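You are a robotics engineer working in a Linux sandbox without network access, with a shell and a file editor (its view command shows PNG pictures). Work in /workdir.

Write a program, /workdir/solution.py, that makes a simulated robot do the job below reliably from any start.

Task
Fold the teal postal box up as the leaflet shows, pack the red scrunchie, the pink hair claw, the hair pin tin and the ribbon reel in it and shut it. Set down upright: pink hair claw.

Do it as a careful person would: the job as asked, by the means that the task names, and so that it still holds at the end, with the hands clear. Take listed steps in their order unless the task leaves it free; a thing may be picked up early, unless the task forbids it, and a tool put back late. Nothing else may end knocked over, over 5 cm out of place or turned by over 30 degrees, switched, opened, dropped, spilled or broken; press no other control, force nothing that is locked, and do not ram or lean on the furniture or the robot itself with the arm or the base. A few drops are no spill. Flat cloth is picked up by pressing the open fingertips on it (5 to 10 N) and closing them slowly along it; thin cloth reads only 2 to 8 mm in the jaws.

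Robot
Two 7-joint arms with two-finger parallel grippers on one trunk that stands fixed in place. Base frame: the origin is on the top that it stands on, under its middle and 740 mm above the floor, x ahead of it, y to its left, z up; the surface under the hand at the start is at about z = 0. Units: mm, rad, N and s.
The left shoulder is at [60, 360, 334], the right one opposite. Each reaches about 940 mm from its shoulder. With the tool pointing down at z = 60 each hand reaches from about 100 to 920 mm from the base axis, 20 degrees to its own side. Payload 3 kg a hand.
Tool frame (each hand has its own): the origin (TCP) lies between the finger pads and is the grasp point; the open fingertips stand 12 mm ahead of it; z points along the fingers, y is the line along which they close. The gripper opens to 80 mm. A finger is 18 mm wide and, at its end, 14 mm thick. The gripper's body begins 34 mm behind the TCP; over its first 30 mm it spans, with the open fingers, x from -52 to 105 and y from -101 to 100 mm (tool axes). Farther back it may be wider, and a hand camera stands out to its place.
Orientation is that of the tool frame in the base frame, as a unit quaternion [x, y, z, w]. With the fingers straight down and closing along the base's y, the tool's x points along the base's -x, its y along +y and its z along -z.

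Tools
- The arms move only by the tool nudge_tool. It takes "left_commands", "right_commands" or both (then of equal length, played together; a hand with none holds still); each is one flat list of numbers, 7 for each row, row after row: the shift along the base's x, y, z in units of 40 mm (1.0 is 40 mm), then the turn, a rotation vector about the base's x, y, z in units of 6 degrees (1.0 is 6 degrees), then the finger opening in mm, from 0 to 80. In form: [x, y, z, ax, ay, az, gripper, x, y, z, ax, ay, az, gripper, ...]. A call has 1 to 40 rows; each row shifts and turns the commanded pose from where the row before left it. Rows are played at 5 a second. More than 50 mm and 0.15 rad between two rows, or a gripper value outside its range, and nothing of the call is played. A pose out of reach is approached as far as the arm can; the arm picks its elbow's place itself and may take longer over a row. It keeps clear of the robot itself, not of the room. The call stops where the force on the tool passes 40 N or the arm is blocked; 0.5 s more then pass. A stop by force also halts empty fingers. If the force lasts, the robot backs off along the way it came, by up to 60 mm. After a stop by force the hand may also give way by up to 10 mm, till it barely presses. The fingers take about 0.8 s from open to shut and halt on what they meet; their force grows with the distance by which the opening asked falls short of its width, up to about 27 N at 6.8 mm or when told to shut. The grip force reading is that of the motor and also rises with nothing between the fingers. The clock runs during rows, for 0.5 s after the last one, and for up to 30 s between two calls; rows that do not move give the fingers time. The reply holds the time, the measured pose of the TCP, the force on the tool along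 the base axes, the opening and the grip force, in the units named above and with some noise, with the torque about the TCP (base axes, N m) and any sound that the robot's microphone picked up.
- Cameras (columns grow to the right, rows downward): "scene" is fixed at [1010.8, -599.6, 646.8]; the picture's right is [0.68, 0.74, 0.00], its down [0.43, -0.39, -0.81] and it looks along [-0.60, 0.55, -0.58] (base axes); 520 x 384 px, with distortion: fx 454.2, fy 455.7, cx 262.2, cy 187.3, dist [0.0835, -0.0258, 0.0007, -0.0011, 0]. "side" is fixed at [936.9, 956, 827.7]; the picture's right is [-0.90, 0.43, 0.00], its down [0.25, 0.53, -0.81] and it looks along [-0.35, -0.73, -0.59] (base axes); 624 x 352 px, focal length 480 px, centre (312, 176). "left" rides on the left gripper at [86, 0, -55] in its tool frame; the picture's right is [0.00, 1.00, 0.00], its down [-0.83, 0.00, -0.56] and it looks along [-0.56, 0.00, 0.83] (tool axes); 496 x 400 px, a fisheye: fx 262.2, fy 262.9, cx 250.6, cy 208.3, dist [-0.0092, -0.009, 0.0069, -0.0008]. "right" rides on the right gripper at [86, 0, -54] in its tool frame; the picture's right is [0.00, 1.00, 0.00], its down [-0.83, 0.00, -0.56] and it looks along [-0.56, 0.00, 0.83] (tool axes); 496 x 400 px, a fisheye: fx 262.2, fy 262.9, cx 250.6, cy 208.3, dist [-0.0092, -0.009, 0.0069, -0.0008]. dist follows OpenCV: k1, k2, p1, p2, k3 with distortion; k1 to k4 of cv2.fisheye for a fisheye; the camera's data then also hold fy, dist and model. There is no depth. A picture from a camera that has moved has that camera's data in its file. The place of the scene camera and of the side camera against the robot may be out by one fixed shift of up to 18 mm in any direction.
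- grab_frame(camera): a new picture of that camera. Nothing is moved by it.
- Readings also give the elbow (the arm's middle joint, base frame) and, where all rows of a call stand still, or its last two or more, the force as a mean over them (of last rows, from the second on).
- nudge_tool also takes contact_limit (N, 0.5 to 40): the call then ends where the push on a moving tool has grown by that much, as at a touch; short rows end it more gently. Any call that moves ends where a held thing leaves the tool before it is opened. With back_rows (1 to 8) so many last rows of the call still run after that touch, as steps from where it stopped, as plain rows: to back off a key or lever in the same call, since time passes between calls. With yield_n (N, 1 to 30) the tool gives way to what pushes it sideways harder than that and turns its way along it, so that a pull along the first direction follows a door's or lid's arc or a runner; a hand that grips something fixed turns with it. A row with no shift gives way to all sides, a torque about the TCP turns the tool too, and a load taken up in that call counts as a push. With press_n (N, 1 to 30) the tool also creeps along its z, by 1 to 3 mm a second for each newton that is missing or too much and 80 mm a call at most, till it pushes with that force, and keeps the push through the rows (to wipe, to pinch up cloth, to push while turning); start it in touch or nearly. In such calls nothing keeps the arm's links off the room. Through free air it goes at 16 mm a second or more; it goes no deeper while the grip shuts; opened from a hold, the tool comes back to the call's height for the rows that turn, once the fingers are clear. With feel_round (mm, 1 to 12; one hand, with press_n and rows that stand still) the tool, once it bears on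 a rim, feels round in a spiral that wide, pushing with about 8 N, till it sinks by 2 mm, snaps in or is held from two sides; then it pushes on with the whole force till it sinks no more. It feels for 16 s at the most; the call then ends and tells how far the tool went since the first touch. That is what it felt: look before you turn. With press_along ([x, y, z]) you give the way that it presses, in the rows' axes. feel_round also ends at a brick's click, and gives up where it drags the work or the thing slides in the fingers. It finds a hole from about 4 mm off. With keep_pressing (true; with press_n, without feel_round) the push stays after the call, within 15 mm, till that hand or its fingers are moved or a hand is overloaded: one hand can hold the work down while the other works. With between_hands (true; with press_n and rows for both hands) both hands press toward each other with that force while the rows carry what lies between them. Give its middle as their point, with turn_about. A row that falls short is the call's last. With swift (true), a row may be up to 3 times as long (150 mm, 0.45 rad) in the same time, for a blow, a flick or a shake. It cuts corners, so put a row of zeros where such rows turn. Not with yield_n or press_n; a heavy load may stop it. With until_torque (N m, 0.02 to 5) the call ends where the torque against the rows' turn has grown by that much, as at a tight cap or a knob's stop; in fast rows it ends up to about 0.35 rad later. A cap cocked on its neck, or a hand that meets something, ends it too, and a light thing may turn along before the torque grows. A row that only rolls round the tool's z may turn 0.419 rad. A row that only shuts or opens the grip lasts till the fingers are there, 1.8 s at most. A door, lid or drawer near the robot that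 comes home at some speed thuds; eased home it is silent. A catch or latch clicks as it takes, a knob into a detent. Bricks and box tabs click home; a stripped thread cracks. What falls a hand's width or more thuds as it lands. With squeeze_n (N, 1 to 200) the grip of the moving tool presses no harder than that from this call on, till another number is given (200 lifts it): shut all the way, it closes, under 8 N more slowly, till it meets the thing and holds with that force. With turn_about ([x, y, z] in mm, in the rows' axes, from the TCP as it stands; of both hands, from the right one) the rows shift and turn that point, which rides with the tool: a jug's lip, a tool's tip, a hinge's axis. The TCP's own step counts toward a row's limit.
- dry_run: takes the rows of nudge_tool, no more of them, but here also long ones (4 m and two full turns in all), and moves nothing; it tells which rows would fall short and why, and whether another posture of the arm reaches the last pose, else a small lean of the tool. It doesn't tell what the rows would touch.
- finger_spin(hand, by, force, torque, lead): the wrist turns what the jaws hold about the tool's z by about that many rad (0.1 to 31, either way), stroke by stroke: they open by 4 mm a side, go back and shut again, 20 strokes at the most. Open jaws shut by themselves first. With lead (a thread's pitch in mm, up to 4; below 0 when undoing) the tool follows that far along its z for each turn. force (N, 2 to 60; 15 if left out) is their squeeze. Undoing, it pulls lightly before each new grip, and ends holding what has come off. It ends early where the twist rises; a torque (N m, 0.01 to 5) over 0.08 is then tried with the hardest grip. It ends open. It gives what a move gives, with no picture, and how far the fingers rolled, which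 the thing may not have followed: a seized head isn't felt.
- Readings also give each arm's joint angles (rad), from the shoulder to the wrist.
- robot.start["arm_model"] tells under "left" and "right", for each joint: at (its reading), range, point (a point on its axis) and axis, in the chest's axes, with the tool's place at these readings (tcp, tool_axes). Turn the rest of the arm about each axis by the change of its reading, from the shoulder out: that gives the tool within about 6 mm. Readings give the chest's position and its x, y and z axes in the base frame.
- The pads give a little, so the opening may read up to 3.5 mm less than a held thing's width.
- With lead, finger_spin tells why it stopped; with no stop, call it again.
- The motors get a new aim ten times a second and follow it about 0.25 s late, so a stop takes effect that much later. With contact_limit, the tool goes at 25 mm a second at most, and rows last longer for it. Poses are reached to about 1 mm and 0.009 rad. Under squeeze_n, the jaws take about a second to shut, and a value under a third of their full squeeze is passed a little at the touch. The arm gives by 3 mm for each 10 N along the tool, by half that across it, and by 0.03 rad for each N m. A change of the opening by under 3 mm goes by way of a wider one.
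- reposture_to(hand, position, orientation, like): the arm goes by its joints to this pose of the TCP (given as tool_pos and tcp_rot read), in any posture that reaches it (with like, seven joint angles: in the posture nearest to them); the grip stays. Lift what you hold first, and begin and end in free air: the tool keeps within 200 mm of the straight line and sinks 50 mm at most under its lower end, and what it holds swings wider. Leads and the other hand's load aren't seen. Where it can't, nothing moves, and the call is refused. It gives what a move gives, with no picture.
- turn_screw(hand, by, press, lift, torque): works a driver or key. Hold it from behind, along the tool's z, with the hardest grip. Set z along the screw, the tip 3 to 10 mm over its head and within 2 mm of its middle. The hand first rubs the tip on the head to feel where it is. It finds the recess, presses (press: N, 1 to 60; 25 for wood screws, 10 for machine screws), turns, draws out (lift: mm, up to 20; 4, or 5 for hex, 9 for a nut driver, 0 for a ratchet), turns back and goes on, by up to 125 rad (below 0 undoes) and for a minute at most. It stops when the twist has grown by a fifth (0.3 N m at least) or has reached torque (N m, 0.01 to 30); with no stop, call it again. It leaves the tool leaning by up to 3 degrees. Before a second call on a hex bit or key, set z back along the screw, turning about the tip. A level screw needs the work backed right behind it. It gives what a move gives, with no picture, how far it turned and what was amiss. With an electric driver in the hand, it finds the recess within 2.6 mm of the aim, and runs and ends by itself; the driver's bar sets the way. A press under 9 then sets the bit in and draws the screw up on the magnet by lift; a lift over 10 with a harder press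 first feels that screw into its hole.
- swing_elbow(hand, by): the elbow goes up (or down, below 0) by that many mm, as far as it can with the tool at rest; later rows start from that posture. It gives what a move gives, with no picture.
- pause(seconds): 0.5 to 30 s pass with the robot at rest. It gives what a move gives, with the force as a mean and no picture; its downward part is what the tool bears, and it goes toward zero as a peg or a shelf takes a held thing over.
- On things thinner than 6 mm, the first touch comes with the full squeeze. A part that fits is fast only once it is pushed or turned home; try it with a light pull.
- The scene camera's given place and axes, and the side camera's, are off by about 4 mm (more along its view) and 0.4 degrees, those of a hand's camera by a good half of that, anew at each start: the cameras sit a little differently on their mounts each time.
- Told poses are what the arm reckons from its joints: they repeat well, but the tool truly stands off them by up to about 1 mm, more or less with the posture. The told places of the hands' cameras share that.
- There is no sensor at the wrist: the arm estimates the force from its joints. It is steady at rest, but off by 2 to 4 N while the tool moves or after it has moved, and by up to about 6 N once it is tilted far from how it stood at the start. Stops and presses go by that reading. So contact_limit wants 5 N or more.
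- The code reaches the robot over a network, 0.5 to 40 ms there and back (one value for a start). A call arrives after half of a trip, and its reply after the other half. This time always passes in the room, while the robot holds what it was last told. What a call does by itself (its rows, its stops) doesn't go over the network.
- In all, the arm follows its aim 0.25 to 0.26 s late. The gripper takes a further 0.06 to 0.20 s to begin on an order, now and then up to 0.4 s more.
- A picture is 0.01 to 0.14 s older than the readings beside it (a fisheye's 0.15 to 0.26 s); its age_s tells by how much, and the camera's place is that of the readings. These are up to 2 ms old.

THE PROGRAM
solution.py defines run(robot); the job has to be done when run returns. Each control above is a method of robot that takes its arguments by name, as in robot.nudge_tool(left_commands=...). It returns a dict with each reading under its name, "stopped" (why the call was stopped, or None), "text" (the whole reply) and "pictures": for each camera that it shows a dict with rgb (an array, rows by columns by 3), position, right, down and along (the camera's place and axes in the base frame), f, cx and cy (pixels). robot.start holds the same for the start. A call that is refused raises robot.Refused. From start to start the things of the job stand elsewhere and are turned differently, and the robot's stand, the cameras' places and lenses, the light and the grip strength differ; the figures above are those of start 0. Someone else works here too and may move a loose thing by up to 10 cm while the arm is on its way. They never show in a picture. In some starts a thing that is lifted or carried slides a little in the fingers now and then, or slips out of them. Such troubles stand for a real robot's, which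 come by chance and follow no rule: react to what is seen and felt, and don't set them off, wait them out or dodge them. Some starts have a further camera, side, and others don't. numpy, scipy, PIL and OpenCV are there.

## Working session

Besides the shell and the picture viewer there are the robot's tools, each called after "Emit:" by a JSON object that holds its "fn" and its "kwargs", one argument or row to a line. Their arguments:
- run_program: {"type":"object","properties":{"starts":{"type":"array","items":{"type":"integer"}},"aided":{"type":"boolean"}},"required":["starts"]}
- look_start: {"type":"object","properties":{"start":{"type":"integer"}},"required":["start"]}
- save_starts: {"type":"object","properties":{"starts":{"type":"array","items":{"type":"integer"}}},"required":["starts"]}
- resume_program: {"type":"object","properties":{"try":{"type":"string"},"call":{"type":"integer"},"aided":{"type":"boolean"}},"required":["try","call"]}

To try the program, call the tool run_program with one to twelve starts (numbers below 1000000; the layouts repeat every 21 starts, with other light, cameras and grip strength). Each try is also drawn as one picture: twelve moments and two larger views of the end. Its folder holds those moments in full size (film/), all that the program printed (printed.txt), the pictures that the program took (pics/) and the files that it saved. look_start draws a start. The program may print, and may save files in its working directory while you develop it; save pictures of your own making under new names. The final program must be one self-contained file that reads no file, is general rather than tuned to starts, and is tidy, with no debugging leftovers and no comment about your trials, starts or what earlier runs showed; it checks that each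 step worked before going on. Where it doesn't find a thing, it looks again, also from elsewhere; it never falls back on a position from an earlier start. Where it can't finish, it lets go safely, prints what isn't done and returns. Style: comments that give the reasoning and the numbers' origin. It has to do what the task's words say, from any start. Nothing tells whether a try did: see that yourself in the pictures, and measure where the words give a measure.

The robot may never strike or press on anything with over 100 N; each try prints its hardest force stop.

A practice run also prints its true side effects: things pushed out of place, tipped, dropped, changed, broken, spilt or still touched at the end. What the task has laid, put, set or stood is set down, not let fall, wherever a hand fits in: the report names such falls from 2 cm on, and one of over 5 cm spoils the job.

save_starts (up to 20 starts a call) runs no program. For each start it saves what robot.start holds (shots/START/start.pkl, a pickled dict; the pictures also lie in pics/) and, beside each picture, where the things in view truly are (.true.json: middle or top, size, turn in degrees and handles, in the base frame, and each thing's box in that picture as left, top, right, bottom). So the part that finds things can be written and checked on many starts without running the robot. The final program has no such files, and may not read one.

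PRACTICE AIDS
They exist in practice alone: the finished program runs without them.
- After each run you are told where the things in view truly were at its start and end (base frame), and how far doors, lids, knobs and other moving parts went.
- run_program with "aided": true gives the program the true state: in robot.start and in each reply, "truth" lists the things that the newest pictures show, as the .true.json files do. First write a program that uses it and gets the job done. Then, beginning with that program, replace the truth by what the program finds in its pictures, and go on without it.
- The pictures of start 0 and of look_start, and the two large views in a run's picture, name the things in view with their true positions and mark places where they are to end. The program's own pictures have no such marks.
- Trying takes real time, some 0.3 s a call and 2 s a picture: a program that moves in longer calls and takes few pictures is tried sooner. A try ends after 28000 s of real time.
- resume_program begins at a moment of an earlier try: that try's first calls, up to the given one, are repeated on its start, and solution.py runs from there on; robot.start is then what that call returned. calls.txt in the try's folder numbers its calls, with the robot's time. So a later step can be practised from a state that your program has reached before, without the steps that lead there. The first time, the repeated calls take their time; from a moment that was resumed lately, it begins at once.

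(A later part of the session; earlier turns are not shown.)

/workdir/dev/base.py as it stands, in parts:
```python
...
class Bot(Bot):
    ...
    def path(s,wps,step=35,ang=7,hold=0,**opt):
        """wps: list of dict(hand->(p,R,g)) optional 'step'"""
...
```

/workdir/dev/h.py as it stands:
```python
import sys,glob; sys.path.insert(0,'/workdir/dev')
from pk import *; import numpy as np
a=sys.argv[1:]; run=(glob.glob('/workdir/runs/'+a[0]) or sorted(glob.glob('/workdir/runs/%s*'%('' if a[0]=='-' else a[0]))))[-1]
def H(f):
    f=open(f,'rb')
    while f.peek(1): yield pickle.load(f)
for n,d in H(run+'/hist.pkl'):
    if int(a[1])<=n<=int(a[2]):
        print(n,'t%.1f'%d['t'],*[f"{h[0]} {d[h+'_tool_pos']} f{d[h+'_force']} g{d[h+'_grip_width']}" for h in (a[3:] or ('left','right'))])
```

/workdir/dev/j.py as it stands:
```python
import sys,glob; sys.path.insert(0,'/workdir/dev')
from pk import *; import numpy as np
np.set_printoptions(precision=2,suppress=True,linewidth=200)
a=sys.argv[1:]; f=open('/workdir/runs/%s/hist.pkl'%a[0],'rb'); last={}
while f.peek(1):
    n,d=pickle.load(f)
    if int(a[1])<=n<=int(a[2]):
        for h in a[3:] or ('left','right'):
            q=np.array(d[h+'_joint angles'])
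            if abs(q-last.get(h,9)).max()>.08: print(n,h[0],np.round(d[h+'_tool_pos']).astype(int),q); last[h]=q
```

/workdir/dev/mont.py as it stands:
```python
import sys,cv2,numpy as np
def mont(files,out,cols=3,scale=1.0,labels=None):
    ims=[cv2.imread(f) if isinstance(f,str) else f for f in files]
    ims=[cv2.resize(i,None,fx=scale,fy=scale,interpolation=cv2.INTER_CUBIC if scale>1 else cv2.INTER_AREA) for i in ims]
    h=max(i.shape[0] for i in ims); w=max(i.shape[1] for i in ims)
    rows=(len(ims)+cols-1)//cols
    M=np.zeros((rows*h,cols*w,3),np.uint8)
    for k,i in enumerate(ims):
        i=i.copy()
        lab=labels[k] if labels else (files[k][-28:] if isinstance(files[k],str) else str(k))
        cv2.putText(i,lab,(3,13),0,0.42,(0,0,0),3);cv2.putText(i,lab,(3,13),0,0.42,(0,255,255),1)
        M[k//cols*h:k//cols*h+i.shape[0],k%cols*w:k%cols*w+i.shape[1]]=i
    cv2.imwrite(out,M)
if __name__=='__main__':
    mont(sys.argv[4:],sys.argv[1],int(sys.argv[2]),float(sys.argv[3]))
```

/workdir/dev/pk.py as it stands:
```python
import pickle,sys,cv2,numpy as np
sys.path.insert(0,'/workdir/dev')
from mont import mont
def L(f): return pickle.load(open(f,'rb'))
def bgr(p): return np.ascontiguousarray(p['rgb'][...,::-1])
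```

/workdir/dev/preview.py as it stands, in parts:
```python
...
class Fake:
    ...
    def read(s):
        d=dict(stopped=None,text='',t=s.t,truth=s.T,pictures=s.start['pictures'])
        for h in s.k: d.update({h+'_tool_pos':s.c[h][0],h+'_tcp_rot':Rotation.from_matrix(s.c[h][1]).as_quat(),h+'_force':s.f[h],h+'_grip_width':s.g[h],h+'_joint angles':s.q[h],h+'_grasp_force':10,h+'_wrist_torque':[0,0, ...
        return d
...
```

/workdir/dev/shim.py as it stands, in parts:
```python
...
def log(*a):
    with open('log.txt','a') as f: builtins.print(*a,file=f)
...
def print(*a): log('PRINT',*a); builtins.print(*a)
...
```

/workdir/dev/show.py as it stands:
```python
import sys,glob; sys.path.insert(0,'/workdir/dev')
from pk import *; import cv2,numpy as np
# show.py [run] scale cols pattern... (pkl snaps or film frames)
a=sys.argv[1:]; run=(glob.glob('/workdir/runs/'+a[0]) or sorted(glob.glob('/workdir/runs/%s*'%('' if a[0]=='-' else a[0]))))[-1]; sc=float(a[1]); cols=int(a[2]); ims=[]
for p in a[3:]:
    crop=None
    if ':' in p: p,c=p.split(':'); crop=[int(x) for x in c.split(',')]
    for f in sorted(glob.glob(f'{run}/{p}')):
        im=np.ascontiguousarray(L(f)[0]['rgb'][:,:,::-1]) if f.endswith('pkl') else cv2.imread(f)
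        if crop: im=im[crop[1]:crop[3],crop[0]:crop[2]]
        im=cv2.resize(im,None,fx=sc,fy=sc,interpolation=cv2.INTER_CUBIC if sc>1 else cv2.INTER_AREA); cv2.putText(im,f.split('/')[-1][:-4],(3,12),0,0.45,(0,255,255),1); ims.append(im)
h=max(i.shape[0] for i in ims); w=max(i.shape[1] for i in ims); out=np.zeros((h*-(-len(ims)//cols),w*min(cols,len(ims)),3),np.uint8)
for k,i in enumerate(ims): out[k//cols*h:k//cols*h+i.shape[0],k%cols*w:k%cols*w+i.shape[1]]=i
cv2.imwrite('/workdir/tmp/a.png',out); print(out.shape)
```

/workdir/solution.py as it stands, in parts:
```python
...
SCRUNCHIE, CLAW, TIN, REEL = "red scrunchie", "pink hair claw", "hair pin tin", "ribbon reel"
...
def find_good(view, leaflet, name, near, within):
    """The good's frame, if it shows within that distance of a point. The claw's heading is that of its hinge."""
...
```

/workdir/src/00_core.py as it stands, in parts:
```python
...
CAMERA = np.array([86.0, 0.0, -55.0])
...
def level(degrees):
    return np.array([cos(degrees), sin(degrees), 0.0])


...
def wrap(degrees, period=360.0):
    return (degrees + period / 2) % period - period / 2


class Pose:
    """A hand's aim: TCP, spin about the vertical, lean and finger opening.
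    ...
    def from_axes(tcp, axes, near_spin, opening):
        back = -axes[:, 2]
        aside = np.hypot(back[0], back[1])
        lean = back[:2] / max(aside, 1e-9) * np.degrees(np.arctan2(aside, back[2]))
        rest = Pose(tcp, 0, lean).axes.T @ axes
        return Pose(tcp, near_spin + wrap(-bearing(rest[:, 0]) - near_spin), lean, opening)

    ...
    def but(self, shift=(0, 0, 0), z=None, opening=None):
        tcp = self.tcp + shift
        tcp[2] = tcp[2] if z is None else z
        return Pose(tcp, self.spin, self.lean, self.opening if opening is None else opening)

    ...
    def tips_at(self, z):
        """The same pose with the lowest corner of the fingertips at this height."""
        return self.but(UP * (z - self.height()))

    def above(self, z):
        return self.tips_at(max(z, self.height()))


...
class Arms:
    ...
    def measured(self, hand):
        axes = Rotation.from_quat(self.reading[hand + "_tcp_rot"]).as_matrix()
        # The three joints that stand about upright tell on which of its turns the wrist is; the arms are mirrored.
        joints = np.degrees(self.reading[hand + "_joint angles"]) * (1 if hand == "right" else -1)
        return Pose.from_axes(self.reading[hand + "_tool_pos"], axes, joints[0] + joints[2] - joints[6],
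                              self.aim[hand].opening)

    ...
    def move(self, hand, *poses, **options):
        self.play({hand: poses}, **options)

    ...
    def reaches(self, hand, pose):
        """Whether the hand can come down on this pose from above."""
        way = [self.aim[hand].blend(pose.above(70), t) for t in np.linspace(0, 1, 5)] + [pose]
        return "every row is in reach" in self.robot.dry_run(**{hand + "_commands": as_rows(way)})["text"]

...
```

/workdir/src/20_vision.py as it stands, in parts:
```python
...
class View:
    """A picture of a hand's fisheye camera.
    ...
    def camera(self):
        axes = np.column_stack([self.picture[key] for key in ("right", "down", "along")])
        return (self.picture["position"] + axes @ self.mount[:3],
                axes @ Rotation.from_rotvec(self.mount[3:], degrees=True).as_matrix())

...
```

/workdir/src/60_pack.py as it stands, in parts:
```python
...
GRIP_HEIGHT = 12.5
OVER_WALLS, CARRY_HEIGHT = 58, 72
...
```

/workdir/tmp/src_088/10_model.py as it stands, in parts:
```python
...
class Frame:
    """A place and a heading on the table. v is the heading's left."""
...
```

```bash
cd /workdir; sh dev/odd
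```

```text
== 100_start100
  PRINT raising the far side: the board has slid away
  STOP 78 row 2 (right hand): limit at 40 N
  STOP 148 row 6 (left hand): limit at 40 N
  STOP 413 row 9 (right hand): the arm was blocked (arm near the robot's body)
  TXT 416 right hand row 5 (row 5: the arm would meet the other arm; short by 29.0 mm and 0.0 rad)
  TXT 419 right hand row 1 (row 1: the arm would meet the other arm; short by 31.0 mm and 0.0 rad)
  PRINT packing the pink hair claw: the arm can: row 1 (row 1: the arm would meet the other arm; short by 31.0 mm and 0.0 rad)
  TXT 421 right hand row 2 (row 2: the arm would meet the other arm; short by 4.0 mm and 0.0 rad)
  TXT 423 right hand row 1 (row 1: the arm would meet the other arm; short by 32.0 mm and 0.0 rad)
  TXT 426 right hand row 1 (row 1: the arm would meet the other arm; short by 32.0 mm and 0.0 rad)
  PRINT packing the pink hair claw: the arm can: row 1 (row 1: the arm would meet the other arm; short by 32.0 mm and 0.0 rad)
  TXT 428 right hand row 2 (row 2: the arm would meet the other arm; short by 4.0 mm and 0.0 rad)
  TXT 430 right hand row 1 (row 1: the arm would meet the other arm; short by 32.0 mm and 0.0 rad)
  TXT 433 right hand row 1 (row 1: the arm would meet the other arm; short by 32.0 mm and 0.0 rad)
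  PRINT packing the pink hair claw: the arm can: row 1 (row 1: the arm would meet the other arm; short by 32.0 mm and 0.0 rad)
  TXT 435 right hand row 2 (row 2: the arm would meet the other arm; short by 4.0 mm and 0.0 rad)
  TXT 437 right hand row 1 (row 1: the arm would meet the other arm; short by 32.0 mm and 0.0 rad)
  TXT 440 right hand row 1 (row 1: the arm would meet the other arm; short by 32.0 mm and 0.0 rad)
  PRINT packing the pink hair claw: the arm can: row 1 (row 1: the arm would meet the other arm; short by 32.0 mm and 0.0 rad)
  TXT 442 right hand row 2 (row 2: the arm would meet the other arm; short by 4.0 mm and 0.0 rad)
  TXT 444 right hand row 1 (row 1: the arm would meet the other arm; short by 32.0 mm and 0.0 rad)
  TXT 447 right hand row 1 (row 1: the arm would meet the other arm; short by 32.0 mm and 0.0 rad)
  PRINT packing the pink hair claw: the arm can: row 1 (row 1: the arm would meet the other arm; short by 32.0 mm and 0.0 rad)
  TXT 449 right hand row 2 (row 2: the arm would meet the other arm; short by 4.0 mm and 0.0 rad)
  TXT 451 right hand row 1 (row 1: the arm would meet the other arm; short by 32.0 mm and 0.0 rad)
  TXT 454 right hand row 1 (row 1: the arm would meet the other arm; short by 32.0 mm and 0.0 rad)
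  PRINT packing the pink hair claw: the arm can: row 1 (row 1: the arm would meet the other arm; short by 32.0 mm and 0.0 rad)
  TXT 456 right hand row 2 (row 2: the arm would meet the other arm; short by 4.0 mm and 0.0 rad)
  TXT 458 right hand row 1 (row 1: the arm would meet the other arm; short by 32.0 mm and 0.0 rad)
  TXT 461 right hand row 1 (row 1: the arm would meet the other arm; short by 32.0 mm and 0.0 rad)
  PRINT packing the pink hair claw: the arm can: row 1 (row 1: the arm would meet the other arm; short by 32.0 mm and 0.0 rad)
  TXT 463 right hand row 2 (row 2: the arm would meet the other arm; short by 4.0 mm and 0.0 rad)
  PRINT FAILED packing the pink hair claw did not work
  #465 t904 end real 1213 box 430 22 -0.4 LS89 RS91 LFE90 RFE90 LBE94 RBE94 FW89 WT90 IW89 BW40 LID9 LW93 RW95 FL79 
  share 0.79 err 4.6 extra: {'bring_blank': 1, 'insist': 8}
== 100_start101
  STOP 50 row 11 (left hand): limit at 40 N
  STOP 80 row 7 (right hand): limit at 40 N
  STOP 86 row 2 (right hand): limit at 40 N
  #392 t825 end real 1201 box 539 -5 5.7 LS91 RS90 LFE90 RFE90 LBE94 RBE93 FW89 WT90 IW89 BW88 LID94 LW94 RW92 FL86 
  share 0.60 err 3.6 extra: {'bring_blank': 2}
== 100_start102
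  STOP 184 row 6 (left hand): the held thing left the tool
  STOP 186 row 2 (left hand): the held thing left the tool
  #357 t804 ribbon reel [-279.7 -136.4] moved 30 err [0.1 1.7] z 15.0 tilt 0
  #495 t1044 end real 1396 box 218 -50 0.2 LS90 RS90 LFE90 RFE90 LBE90 RBE91 FW89 WT89 IW90 BW88 LID94 LW95 RW94 FL86 
  share 0.61 err 7.4 extra: {'pack': 1, 'reel': 1, 'insist': 1, 'claw': 2}
== 100_start103
  STOP 159 row 6 (right hand): the held thing left the tool
  #399 t872 end real 1182 box 528 -127 12.7 LS90 RS90 LFE90 RFE90 LBE93 RBE93 FW90 WT82 IW97 BW88 LID94 LW95 RW93 FL86 
  share 0.60 err 3.7 extra: {'tow': 1}
== 100_start104
  PRINT raising the far side: the board has slid away
  STOP 99 row 4 (right hand): limit at 40 N
  STOP 114 row 9 (right hand): limit at 40 N
  TXT 125 right hand row 10 (row 10: the arm would meet the robot's body; short by 3.0 mm and 0.0 rad)
  #473 t997 end real 1307 box 228 -62 -0.4 LS90 RS90 LFE90 RFE90 LBE92 RBE93 FW89 WT89 IW90 BW88 LID94 LW94 RW94 FL86 
  share 0.63 err 4.3 extra: {'insist': 2, 'claw': 2}
== 100_start105
  TXT 144 left hand row 10 (row 10: the arm would meet the robot's body; short by 2.0 mm and 0.0 rad)
  STOP 163 row 6 (left hand): limit at 40 N
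  STOP 181 row 6 (right hand): limit at 40 N
  STOP 228 row 6 (right hand): the held thing left the tool
  STOP 229 row 4 (right hand): the held thing left the tool
  #460 t992 end real 1311 box 522 -43 3.8 LS90 RS90 LFE90 RFE90 LBE94 RBE93 FW89 WT85 IW94 BW88 LID94 LW94 RW94 FL86 
  share 0.59 err 4.4 extra: {'bring_blank': 2}
== 100_start106
  STOP 123 row 6 (left hand): limit at 40 N
  STOP 182 row 6 (right hand): the held thing left the tool
  #412 t880 end real 1186 box 515 -9 2.0 LS90 RS90 LFE90 RFE90 LBE93 RBE93 FW89 WT85 IW94 BW88 LID94 LW94 RW92 FL86 
  share 0.61 err 5.9 extra: {'bring_blank': 1}
== 100_start107
  STOP 46 row 5 (right hand): limit at 40 N
  STOP 114 row 4 (left hand): limit at 40 N
  TXT 117 right hand row 10 (row 10: the arm would meet the robot's body; short by 3.0 mm and 0.0 rad)
  TXT 265 right hand row 8 (row 8: the arm would meet the robot's body; short by 2.0 mm and 0.0 rad)
  TXT 265 the right forearm leant on something, up to 17 N
  TXT 266 the right forearm leant on something, up to 17 N
  #482 t1030 end real 1376 box 209 -41 -0.1 LS90 RS90 LFE90 RFE90 LBE89 RBE92 FW89 WT88 IW92 BW88 LID94 LW92 RW95 FL85 
  share 0.59 err 3.9 extra: {'insist': 1, 'claw': 2}
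== 100_start51
  STOP 134 row 3 (right hand): limit at 40 N
  STOP 150 row 6 (right hand): the held thing left the tool
  #347 t736 pink hair claw [ -17.  -229.1] moved 60 err [ -2.6 -23.1] z 19.0 tilt 0 1
  #350 t738 pink hair claw [ -16.4 -201.3] moved 28 err [-1.1 -1.3] z 19.0 tilt 0 1
  #384 t810 end real 1169 box 526 -47 -2.4 LS90 RS90 LFE90 RFE90 LBE94 RBE94 FW89 WT85 IW94 BW88 LID93 LW96 RW92 FL87 
  share 0.61 err 5.7 extra: {}
== 100_start54
  STOP 153 row 1 (right hand): the held thing left the tool
  #390 t839 end real 1171 box 514 -31 -4.7 LS90 RS90 LFE90 RFE90 LBE92 RBE93 FW89 WT86 IW94 BW88 LID94 LW93 RW92 FL86 
  share 0.63 err 2.9 extra: {}
== 100_start6
  STOP 327 row 21 (right hand): the held thing left the tool
  PRINT packing the ribbon reel: it slipped out
  #339 t754 ribbon reel [-5.2 31.2] moved 42 err [-1.2 -0.4] z 14.0 tilt 0
  PRINT packing the pink hair claw: the fingers closed on nothing
  TXT 418 right hand row 4 (row 4: the arm would meet the other arm; short by 19.0 mm and 0.0 rad)
  TXT 420 right hand row 1 (row 1: the arm would meet the other arm; short by 24.0 mm and 0.0 rad)
  PRINT packing the pink hair claw: the arm can: row 1 (row 1: the arm would meet the other arm; short by 24.0 mm and 0.0 rad)
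  TXT 422 right hand row 2 (row 2: the arm would meet the other arm; short by 4.0 mm and 0.0 rad)
  TXT 424 right hand row 1 (row 1: the arm would meet the other arm; short by 24.0 mm and 0.0 rad)
  TXT 426 right hand row 1 (row 1: the arm would meet the other arm; short by 24.0 mm and 0.0 rad)
  PRINT packing the pink hair claw: the arm can: row 1 (row 1: the arm would meet the other arm; short by 24.0 mm and 0.0 rad)
  TXT 428 right hand row 2 (row 2: the arm would meet the other arm; short by 4.0 mm and 0.0 rad)
  TXT 430 right hand row 1 (row 1: the arm would meet the other arm; short by 24.0 mm and 0.0 rad)
  TXT 432 right hand row 1 (row 1: the arm would meet the other arm; short by 24.0 mm and 0.0 rad)
  PRINT packing the pink hair claw: the arm can: row 1 (row 1: the arm would meet the other arm; short by 24.0 mm and 0.0 rad)
  TXT 434 right hand row 2 (row 2: the arm would meet the other arm; short by 4.0 mm and 0.0 rad)
  TXT 436 right hand row 1 (row 1: the arm would meet the other arm; short by 24.0 mm and 0.0 rad)
  TXT 438 right hand row 1 (row 1: the arm would meet the other arm; short by 24.0 mm and 0.0 rad)
  PRINT packing the pink hair claw: the arm can: row 1 (row 1: the arm would meet the other arm; short by 24.0 mm and 0.0 rad)
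  TXT 440 right hand row 2 (row 2: the arm would meet the other arm; short by 4.0 mm and 0.0 rad)
  TXT 442 right hand row 1 (row 1: the arm would meet the other arm; short by 24.0 mm and 0.0 rad)
  TXT 444 right hand row 1 (row 1: the arm would meet the other arm; short by 24.0 mm and 0.0 rad)
  PRINT packing the pink hair claw: the arm can: row 1 (row 1: the arm would meet the other arm; short by 24.0 mm and 0.0 rad)
  TXT 446 right hand row 2 (row 2: the arm would meet the other arm; short by 4.0 mm and 0.0 rad)
  TXT 448 right hand row 1 (row 1: the arm would meet the other arm; short by 24.0 mm and 0.0 rad)
  TXT 450 right hand row 1 (row 1: the arm would meet the other arm; short by 24.0 mm and 0.0 rad)
  PRINT packing the pink hair claw: the arm can: row 1 (row 1: the arm would meet the other arm; short by 24.0 mm and 0.0 rad)
  TXT 452 right hand row 2 (row 2: the arm would meet the other arm; short by 4.0 mm and 0.0 rad)
  TXT 454 right hand row 1 (row 1: the arm would meet the other arm; short by 24.0 mm and 0.0 rad)
  TXT 456 right hand row 1 (row 1: the arm would meet the other arm; short by 24.0 mm and 0.0 rad)
  PRINT packing the pink hair claw: the arm can: row 1 (row 1: the arm would meet the other arm; short by 24.0 mm and 0.0 rad)
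  TXT 458 right hand row 2 (row 2: the arm would meet the other arm; short by 4.0 mm and 0.0 rad)
  PRINT FAILED packing the pink hair claw did not work
  #460 t891 end real 1236 box 485 30 -0.0 LS90 RS91 LFE90 RFE90 LBE93 RBE94 FW89 WT90 IW89 BW41 LID10 LW92 RW94 FL79 
  share 0.74 err 5.9 extra: {'bring_blank': 1, 'pack': 1, 'reel': 1, 'insist': 8}
== 100_start61
  STOP 104 row 6 (left hand): limit at 40 N
  PRINT rolling the front wall: the board has slid away
  TXT 177 left hand row 2 (row 2: the arm would meet the other arm; short by 7.0 mm and 0.0 rad)
  TXT 178 left hand row 1 (row 1: the arm would meet the other arm; short by 6.0 mm and 0.0 rad)
  TXT 179 left hand row 1 (row 1: the arm would meet the other arm; short by 20.0 mm and 0.0 rad)
  PRINT rolling the front wall: the arm can: row 1 (row 1: the arm would meet the other arm; short by 20.0 mm and 0.0 rad)
  TXT 203 left hand row 2 (row 2: the arm would meet the other arm; short by 7.0 mm and 0.0 rad)
  TXT 204 left hand row 1 (row 1: the arm would meet the other arm; short by 6.0 mm and 0.0 rad)
  TXT 205 left hand row 1 (row 1: the arm would meet the other arm; short by 20.0 mm and 0.0 rad)
  PRINT rolling the front wall: the arm can: row 1 (row 1: the arm would meet the other arm; short by 20.0 mm and 0.0 rad)
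  TXT 229 left hand row 2 (row 2: the arm would meet the other arm; short by 9.0 mm and 0.0 rad)
  PRINT rolling the front wall: the arm can: row 2 (row 2: the arm would meet the other arm; short by 9.0 mm and 0.0 rad)
  TXT 253 left hand row 2 (row 2: the arm would meet the other arm; short by 8.0 mm and 0.0 rad)
  PRINT rolling the front wall: the arm can: row 2 (row 2: the arm would meet the other arm; short by 8.0 mm and 0.0 rad)
  TXT 277 left hand row 2 (row 2: the arm would meet the other arm; short by 9.0 mm and 0.0 rad)
  PRINT rolling the front wall: the arm can: row 2 (row 2: the arm would meet the other arm; short by 9.0 mm and 0.0 rad)
  TXT 301 left hand row 2 (row 2: the arm would meet the other arm; short by 8.0 mm and 0.0 rad)
  PRINT rolling the front wall: the arm can: row 2 (row 2: the arm would meet the other arm; short by 8.0 mm and 0.0 rad)
  STOP 314 row 7 (left hand): limit at 40 N
  TXT 326 left hand row 2 (row 2: the arm would meet the other arm; short by 4.0 mm and 0.0 rad)
  TXT 327 left hand row 1 (row 1: the arm would meet the other arm; short by 4.0 mm and 0.0 rad)
  TXT 328 left hand row 2 (row 2: the arm would meet the other arm; short by 23.0 mm and 0.0 rad)
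  PRINT rolling the front wall: the arm can: row 2 (row 2: the arm would meet the other arm; short by 23.0 mm and 0.0 rad)
  TXT 329 left hand row 3 (row 3: the arm would meet the other arm; short by 14.0 mm and 0.0 rad)
  TXT 331 left hand row 1 (row 1: the arm would meet the other arm; short by 7.0 mm and 0.0 rad)
  TXT 332 left hand row 1 (row 1: the arm would meet the other arm; short by 28.0 mm and 0.0 rad)
  PRINT FAILED rolling the front wall did not work
  #333 t700 end real 946 box 473 -75 50.2 LS83 RS83 LFE82 RFE82 LBE88 RBE86 FW51 WT57 IW21 BW-0 LID-0 LW0 RW0 FL0 
  share 0.67 err 7.5 extra: {'insist': 7}
```

```bash
cd /workdir && python3 - <<'E'
s=open('dev/odd').read()
s=s.replace("C=collections.Counter();","C=collections.Counter(); D=collections.Counter();").replace("    else: print(","    elif D.update([k:=re.sub(r'[\\d.]+','',l)]) or D[k]<=2+3*('limit' in l): print(").replace("|click, click'","|click, click|STOP [12]?\\d\\d .*left the tool'")
open('dev/odd','w').write(s)
E
grep -A14 "^#3[89]" runs/100_start100/log.txt | cut -c1-150 | head -20;  python3 dev/j.py runs/100_start100 395 421 2>&1 | head -40
```

```text
#383 t823 red scrunchie [-377.5  -77.9] moved 1 err [-2.7  0.2] z 14.0 tilt None 
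#393 t846 red scrunchie [-39.2  36.5] moved 3 err [-0.6  0.7] z 12.0 tilt None 
#395 t849 look:pack 0.88 box 430 23 179.5 err 0.6 -0.5 -0.2 back 37/40 
  elbow 399 right [0.5 0.2 1. ] [ 1.   0.1  0.4 -0.1] 1.7s
#400 t859 pink hair claw [-375.9 -158.5] moved 4 err [-1.3 -1. ] z 19.0 tilt 0 25
  TXT 401 right hand would fall short: row 3, 4, 5 (row 3: the arm would meet the other arm; short by 4.0 mm and 0.017 rad; another posture of the arm
  TXT 402 right hand would fall short: row 3, 4, 5 (row 3: the arm would meet the robot's body; short by 14.0 mm and 0.14 rad; no clear posture reache
  TXT 403 right hand would fall short: row 3, 4, 5 (row 3: the arm would meet the other arm; short by 4.0 mm and 0.07 rad; no clear posture reaches th
#407 t861 pink hair claw [-376.8 -159.4] moved 1 err [-2.1 -0.1] z 19.0 tilt 0 23
  TXT 408 right hand would fall short: row 4, 5 (row 4: the arm would meet the other arm; short by 25.0 mm and 0.017 rad; another posture of the arm r
  TXT 409 right hand would fall short: row 3, 4, 5 (row 3: the arm would meet the robot's body; short by 12.0 mm and 0.175 rad; no clear posture reach
  TXT 410 right hand would fall short: row 4, 5 (row 4: the arm would meet the other arm; short by 25.0 mm and 0.401 rad; no clear posture reaches the
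  STOP 413 stopped in row 9 (right hand): the arm was blocked (arm near the robot's body)
PRINT packing the pink hair claw: stopped in row 9 (right hand): the arm was blocked (arm near the robot's body); the commanded pose is now the measur
  TXT 416 right hand out of reach, approached as far as the arm can: row 5 (row 5: the arm would meet the other arm; short by 29.0 mm and 0.0 rad)
  elbow 417 right [0.2 0.2 1.3] [0.9 0.1 0.7 0.3] 2.0s
#418 t871 look:insist 0.90 box 431 18 179.1 err 1.8 4.0 -0.5  
Traceback (most recent call last):
  File "/workdir/dev/j.py", line 4, in <module>
    a=sys.argv[1:]; f=open('/workdir/runs/%s/hist.pkl'%a[0],'rb'); last={}
                      ~~~~^^^^^^^^^^^^^^^^^^^^^^^^^^^^^^^^^^^^^^^
FileNotFoundError: [Errno 2] No such file or directory: '/workdir/runs/runs/100_start100/hist.pkl'
```

```bash
cd /workdir && grep -E "^#(39|40|41)" runs/100_start6/log.txt | cut -c1-150 | head -20; cat dev/j.py; python3 dev/h.py 100_start6 395 422 right
```

```text
#394 t836 red scrunchie [-39.1  36.8] moved 3 err [-1.2  0.4] z 12.0 tilt None 
#396 t840 look:pack 0.87 box 486 31 179.7 err 0.4 -0.9 -0.3 back 38/41 
#400 t847 pink hair claw [-394.9 -181.4] moved 1 err [-0.5  0.1] z 19.0 tilt 0 13
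#407 t849 pink hair claw [-395.8 -182.9] moved 2 err [-1.4  1.6] z 19.0 tilt 0 6
#419 t860 look:insist 0.91 box 484 30 179.6 err -1.1 0.3 -0.4  
import sys,glob; sys.path.insert(0,'/workdir/dev')
from pk import *; import numpy as np
np.set_printoptions(precision=2,suppress=True,linewidth=200)
a=sys.argv[1:]; f=open('/workdir/runs/%s/hist.pkl'%a[0],'rb'); last={}
while f.peek(1):
    n,d=pickle.load(f)
    if int(a[1])<=n<=int(a[2]):
        for h in a[3:] or ('left','right'):
            q=np.array(d[h+'_joint angles'])
            if abs(q-last.get(h,9)).max()>.08: print(n,h[0],np.round(d[h+'_tool_pos']).astype(int),q); last[h]=q
395 t839.7 r [487.0, -9.0, 263.3] f[0.2, -0.5, 0.2] g80.0
397 t843.0 r [486.8, -8.6, 263.4] f[-0.5, -0.7, -0.1] g80.0
399 t847.2 r [110.8, 104.5, 150.0] f[-0.1, -1.0, -0.3] g80.0
406 t849.2 r [112.4, 105.6, 100.0] f[0.1, -1.1, 0.7] g80.0
413 t850.8 r [91.5, 216.2, 72.9] f[0.7, 0.4, 2.1] g42.0
414 t853.9 r [90.4, 215.4, 26.5] f[0.3, 0.7, 1.2] g42.0
415 t855.6 r [90.5, 215.4, 26.5] f[0.4, 0.7, 0.9] g0.0
416 t856.7 r [90.4, 215.4, 26.5] f[0.4, 0.9, 1.0] g0.0
417 t858.8 r [90.3, 214.4, 113.2] f[-0.1, -0.1, -0.4] g14.1
418 t860.1 r [89.9, 214.2, 210.9] f[1.0, 1.1, 2.1] g14.1
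420 t861.2 r [89.8, 214.3, 210.7] f[0.8, 1.3, 2.2] g14.1
421 t862.3 r [89.8, 214.3, 210.7] f[0.9, 1.2, 2.2] g14.1
422 t863.2 r [89.8, 214.3, 210.7] f[0.9, 1.4, 2.3] g27.9
```

```bash
cd /workdir && python3 dev/j.py 100_start100 398 416; python3 dev/h.py 100_start100 406 415 right; grep -E "TXT 4(08|09|10|11)" runs/100_start100/log.txt | cut -c1-260; python3 - <<'E'
import sys; sys.path.insert(0,'dev')
from pk import *
exec(open('src/00_core.py').read())
f=open('runs/100_start100/hist.pkl','rb')
while f.peek(1):
    n,d=pickle.load(f)
    if n in(412,413): p=Pose.from_axes(d['right_tool_pos'],Rotation.from_quat(d['right_tcp_rot']).as_matrix(),90,0); print(p.tcp,p.spin,p.lean,p.tcp+p.axes@CAMERA,d['right_elbow'])
E
ls runs/100_start100/film; python3 dev/show.py 100_start100 1 2 's400_right.pkl' 's407_right.pkl'
```

```text
398 l [430 481 401] [-0.1  -0.54 -0.18  2.42 -0.1   1.26 -3.37]
398 r [107 112 150] [ 0.48  0.18  0.96  2.48 -0.29  0.57 -0.69]
399 r [107 112 150] [ 1.05  0.11  0.41  2.48 -0.09  0.56 -0.83]
406 r [111 107 100] [ 1.11  0.24  0.33  2.5  -0.2   0.43 -0.38]
412 r [ 55 186  72] [ 1.03  0.5   0.41  2.38 -0.61  0.    0.03]
413 r [ 54 186  42] [ 1.15  0.58  0.28  2.34 -0.63 -0.07  0.05]
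415 r [ 54 186 114] [ 0.85  0.42  0.61  2.41 -0.53  0.1  -0.04]
416 r [ 55 186 228] [ 0.21  0.18  1.34  2.43 -0.09  0.35 -0.35]
406 t860.6 r [110.9, 107.0, 100.1] f[0.2, -0.9, 0.1] g79.9
412 t862.6 r [54.9, 186.0, 72.5] f[1.1, 1.3, -1.5] g41.9
413 t864.7 r [54.4, 186.3, 41.5] f[0.0, 0.7, -1.0] g41.9
414 t865.8 r [54.3, 186.3, 41.5] f[0.0, 0.8, -1.0] g41.9
415 t867.7 r [54.1, 186.0, 114.3] f[-1.3, 0.1, -0.5] g55.9
  TXT 408 right hand would fall short: row 4, 5 (row 4: the arm would meet the other arm; short by 25.0 mm and 0.017 rad; another posture of the arm reaches the last pose)
  TXT 409 right hand would fall short: row 3, 4, 5 (row 3: the arm would meet the robot's body; short by 12.0 mm and 0.175 rad; no clear posture reaches the last pose from here; it does with the tool turned by [0.489, 0.192, 0.0] rad about the base axes)
  TXT 410 right hand would fall short: row 4, 5 (row 4: the arm would meet the other arm; short by 25.0 mm and 0.401 rad; no clear posture reaches the last pose from here; it does with the tool turned by [0.489, 0.192, 0.0] rad about the base axes)
[ 54.9 186.   72.5] 111.68404930872688 [  7.35607852 -18.49240303] [91.69775016 93.46153785 94.94011153] [144.9, -155.0, 574.2]
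[ 54.4 186.3  41.5] 111.68404930872691 [  7.45067003 -18.55528925] [91.25214747 93.74395353 63.77773529] [136.9, -133.0, 556.1]
00_0s.png
01_44s.png
02_80s.png
03_120s.png
04_152s.png
05_220s.png
06_280s.png
07_406s.png
08_504s.png
09_702s.png
10_823s.png
11_904s.png
(400, 992, 3)
```

View /workdir/tmp/a.png

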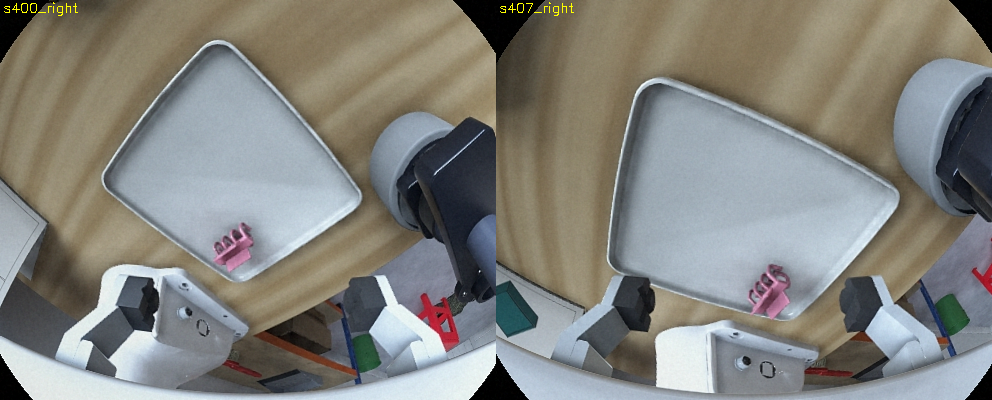

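```bash
cd /workdir && cat > dev/clawh.py <<'E'
import sys,glob,re; sys.path.insert(0,'dev')
from pk import *
exec(''.join(open(f).read() for f in sorted(glob.glob('src/[0-3]*.py'))))
_m=cv2.moments; M=[None]
class C:
    def __getattr__(s,k): return getattr(sys.modules['cv2'],k)
    def moments(s,x): M[0]=_m(x); return M[0]
cv2=C(); R=[]
for r in sorted(glob.glob('runs/09[38]_*')+glob.glob('runs/1*')):
    try: ls=open(r+'/log.txt').read().split('\n')
    except: continue
    for l in ls:
        m=re.match(r'#(\d+) t\d+ pink',l)
        if not m: continue
        p,T,mo=L(glob.glob(r+'/s%03d_*t.pkl'%int(m[1]))[0])[:3]; t=T[CLAW]; v=View(p,mo)
        g=find_good(v,Frame((5000,0),90),CLAW,np.array(t['centre']),100)
        if not g: continue
        s=M[0]; eye=v.camera()[0]; d=(g.origin-eye)[:2]/(eye[2]-20)
        R.append((s['mu20']/s['m00'],s['mu02']/s['m00'],s['mu11']/s['m00'],*d,t['yaw']))
R=np.array(R)
for k in(0,20,30,40,50,60,80):
    e=wrap(np.degrees(np.arctan2(2*(R[:,2]-k*R[:,3]*R[:,4]),R[:,0]-R[:,1]-k*(R[:,3]**2-R[:,4]**2)))/2-R[:,5],180); o=np.hypot(R[:,3],R[:,4])>0.45
    print(k,len(R),'rms %.1f max %.0f'%(e.std(),abs(e).max()),e[o].round().astype(int).tolist())
print(np.hypot(R[:,3],R[:,4])[o].round(1), R[~o][:3].round())
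E
python3 dev/clawh.py
(python3 dev/state 100_start100 406; cat <<'E'
    job.robot.strict=False; h='right'; eye=a.aim[h]
    for lean in (12,20,28):
        for spin in (60,75,89,104):
            g=Pose((56,186,0),spin,-lean*level(spin),42).tips_at(GRIP_HEIGHT)
            ok=[int(a.reaches(h,g.but(s))) for s in((0,0,0),(-8,0,0),(0,8,0),(0,0,-8))]; res='-'
            if ok[0]:
                try:
                    a.move(h,g.above(OVER_WALLS),g.above(OVER_WALLS),free=True); a.move(h,g,step=5,settle=1,contact_limit=12,restarts=0); res='ok'
                except Halted as e: res=str(e)[:80]
                res+=' %s %s'%(a.measured(h).tcp-g.tcp,a.reading[h+'_joint angles'])
                with suppress(Halted): a.move(h,a.aim[h].above(OVER_WALLS),eye,free=True)
            log('RES',lean,spin,ok,res)
E
) > tmp/b3; sh dev/mk < tmp/b3
```

```text
0 96 rms 4.7 max 24 [13, 7, 8, 8, 13, 8, 9, 6, 14, 9, 8, 8, 11, 7, 6, 6, 9, 4, 7, 7, 13, 12, 2, 24, 23, 11, 5, 8, 7, 14, 20, 5, 11, 4, 6, 9, 1, 12, 8]
20 96 rms 4.3 max 22 [13, 7, 7, 8, 12, 8, 8, 6, 13, 9, 8, 7, 10, 7, 6, 5, 8, 4, 7, 7, 11, 8, 1, 22, 22, 10, 5, 7, 7, 13, 19, 5, 11, 3, 6, 8, 1, 11, 7]
30 96 rms 4.0 max 21 [13, 7, 7, 8, 11, 7, 8, 6, 13, 8, 8, 7, 10, 7, 6, 5, 8, 4, 7, 7, 10, 6, 1, 20, 21, 10, 5, 7, 6, 12, 19, 4, 10, 3, 5, 8, 2, 10, 7]
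40 96 rms 3.7 max 20 [12, 7, 7, 8, 11, 7, 8, 5, 12, 8, 7, 7, 9, 7, 6, 5, 7, 4, 6, 6, 9, 3, 0, 19, 20, 9, 5, 7, 6, 12, 18, 4, 10, 3, 5, 7, 2, 10, 7]
50 96 rms 3.5 max 18 [12, 7, 6, 7, 10, 7, 8, 5, 11, 7, 7, 7, 9, 6, 5, 5, 6, 4, 6, 6, 8, -1, 0, 17, 18, 9, 5, 7, 6, 11, 17, 4, 10, 3, 5, 7, 2, 9, 6]
60 96 rms 3.2 max 17 [11, 7, 6, 7, 9, 6, 7, 5, 10, 7, 7, 7, 8, 6, 5, 5, 6, 3, 6, 6, 6, -5, 0, 15, 17, 8, 5, 6, 6, 10, 15, 4, 9, 2, 4, 7, 2, 8, 6]
80 96 rms 3.1 max 17 [10, 7, 5, 7, 7, 5, 7, 4, 8, 5, 6, 6, 7, 6, 5, 4, 4, 3, 5, 5, 2, -17, -1, 11, 12, 7, 4, 6, 6, 7, 11, 4, 8, 1, 4, 6, 2, 6, 5]
[1.1 1.5 0.5 0.7 1.  1.4 0.5 0.7 1.  1.4 0.5 0.6 1.  1.4 0.5 0.7 1.  1.4
 0.5 0.6 1.  1.4 0.6 0.9 1.3 1.  1.5 0.5 0.6 1.  1.4 0.5 1.  1.5 0.5 0.7
 0.8 1.  1.4] [[ 48. 146.  -2.   0.   0.  89.]
 [ 39. 175.  -5.  -0.   0.  89.]
 [ 97. 115.  65.   0.   0.  47.]]
```

Emit:
{"fn": "resume_program", "kwargs": {
  "try": "100_start100",
  "call": 407,
  "aided": true
}}

```text
start 100: the program ran to its end; ended at 945 s after 84 calls; force stops 2, the hardest at 40 N; side effects: none; picture: runs/101_start100/film.png
truly, at the start (base frame, mm): teal postal box middle [52.0, -193.0, 2.0], turned 178.0 degrees; red scrunchie middle [56.0, 104.0, 14.0], its own corners [[34.0, 121.0, 14.0], [36.0, 85.0, 13.0], [80.0, 87.0, 13.0], [79.0, 120.0, 14.0]], 71% lying open; teal postal box inside top [52.0, -195.0, 3.0], turned 178.0 degrees; pink hair claw middle [57.0, 186.0, 19.0], turned -91.0 degrees; hair pin tin middle [147.0, 185.0, 14.0], turned -91.0 degrees; ribbon reel middle [146.0, 103.0, 15.0], turned -91.0 degrees; box leaflet middle [390.0, -84.0, 133.0], turned -106.0 degrees
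truly, at the end (base frame, mm): teal postal box middle [430.0, 22.0, 2.0], turned 179.0 degrees; red scrunchie middle [391.0, -14.0, 12.0], its own corners [[406.0, 9.0, 13.0], [370.0, 5.0, 13.0], [374.0, -39.0, 12.0], [408.0, -36.0, 13.0]], 72% lying open; teal postal box inside top [430.0, 21.0, 3.0], turned 179.0 degrees; pink hair claw middle [125.0, 193.0, 19.0], turned -91.0 degrees; hair pin tin middle [466.0, 58.0, 13.0], turned -178.0 degrees; ribbon reel middle [466.0, -10.0, 14.0], turned -75.0 degrees; order tray middle [102.0, 145.0, 6.0], turned -91.0 degrees; teal postal box right side middle [339.0, 23.0, 26.0], turned to 91.3 degrees (shut 90.0, open 0.0); teal postal box right front ear middle [369.0, 116.0, 25.0], turned to 89.6 degrees (shut 90.0, open 0.0); teal postal box right back ear middle [365.0, -68.0, 25.0], turned to 93.7 degrees (shut 90.0, open 0.0); teal postal box wall top middle [430.0, 116.0, 51.0], turned to 90.2 degrees (shut 90.0, open 0.0); box leaflet middle [442.0, 441.0, 133.0], turned 0.0 degrees; teal postal box inner wall middle [430.0, 112.0, 26.0], turned to 89.0 degrees (shut 90.0, open 0.0); teal postal box front wall middle [430.0, 119.0, 26.0], turned to 89.4 degrees (shut 90.0, open 0.0); teal postal box right lid wing middle [343.0, -157.0, 118.0], turned to 95.4 degrees (shut 90.0, open 0.0); teal postal box back wall middle [428.0, -93.0, 18.0], turned to 40.4 degrees (shut 90.0, open 0.0)
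truly, parts that move: teal postal box left front ear turns from 90 (shut) to 0 (open) degrees: -0 at the start, -10.7 to 147.1 on the way, 89.6 at the end; teal postal box left side turns from 90 (shut) to 0 (open) degrees: 0 at the start, -0.2 to 139.7 on the way, 89.4 at the end; teal postal box left back ear turns from 90 (shut) to 0 (open) degrees: 0 at the start, -10.7 to 163.4 on the way, 94.4 at the end; teal postal box back wall turns from 90 (shut) to 0 (open) degrees: -0 at the start, -0.7 to 40.4 on the way, 40.4 at the end; teal postal box front wall turns from 90 (shut) to 0 (open) degrees: -0 at the start, -1.4 to 90.6 on the way, 89.4 at the end; teal postal box wall top turns from 90 (shut) to 0 (open) degrees: -0 at the start, -0.2 to 98.4 on the way, 90.2 at the end; teal postal box inner wall turns from 90 (shut) to 0 (open) degrees: 0 at the start, 0 to 106.8 on the way, 89 at the end; teal postal box right side turns from 90 (shut) to 0 (open) degrees: 0 at the start, 0 to 140 on the way, 91.3 at the end
```

```bash
cd /workdir && grep RES runs/101*/log.txt | cut -c1-220
```

```text
RES 12 60 [1, 1, 1, 1] ok [ 0.6 -0.2 -0.3] [1.272, 0.579, 0.222, 2.227, -0.927, 0.25, 1.293]
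RES 12 75 [1, 1, 1, 1] ok [-0.2  0.  -0.7] [1.215, 0.593, 0.255, 2.236, -0.963, 0.195, 1.038]
RES 12 89 [1, 1, 1, 1] ok [0.  0.1 0.2] [1.147, 0.606, 0.309, 2.243, -0.916, 0.176, 0.73]
RES 12 104 [1, 1, 1, 1] ok [0.1 0.1 0.7] [1.025, 0.634, 0.414, 2.244, -0.906, 0.18, 0.405]
RES 20 60 [1, 1, 1, 1] ok [0.5 0.6 0. ] [1.353, 0.576, 0.131, 2.203, -1.349, 0.211, 1.712]
RES 20 75 [1, 1, 1, 1] ok [1.2 0.2 0.7] [1.426, 0.586, 0.009, 2.199, -1.401, 0.051, 1.515]
RES 20 89 [1, 1, 1, 1] ok [ 0.3  0.  -1. ] [1.515, 0.609, -0.115, 2.222, -1.243, -0.117, 1.138]
RES 20 104 [1, 1, 1, 1] ok [-0.3  0.1  1. ] [1.304, 0.609, 0.091, 2.274, -0.993, -0.112, 0.562]
RES 28 60 [1, 1, 1, 1] ok [-0.6  0.9  0.1] [0.998, 0.644, 0.522, 2.197, -1.852, 0.464, 2.079]
RES 28 75 [1, 1, 1, 1] ok [ 0.1  0.2 -0.7] [0.979, 0.658, 0.489, 2.173, -2.03, 0.323, 1.969]
RES 28 89 [1, 1, 1, 1] ok [0.2 0.1 0.2] [0.89, 0.703, 0.531, 2.142, -2.145, 0.211, 1.785]
RES 28 104 [1, 1, 1, 1] ok [ 0.5 -0.5  1. ] [0.834, 0.752, 0.541, 2.105, -2.14, 0.091, 1.489]
```

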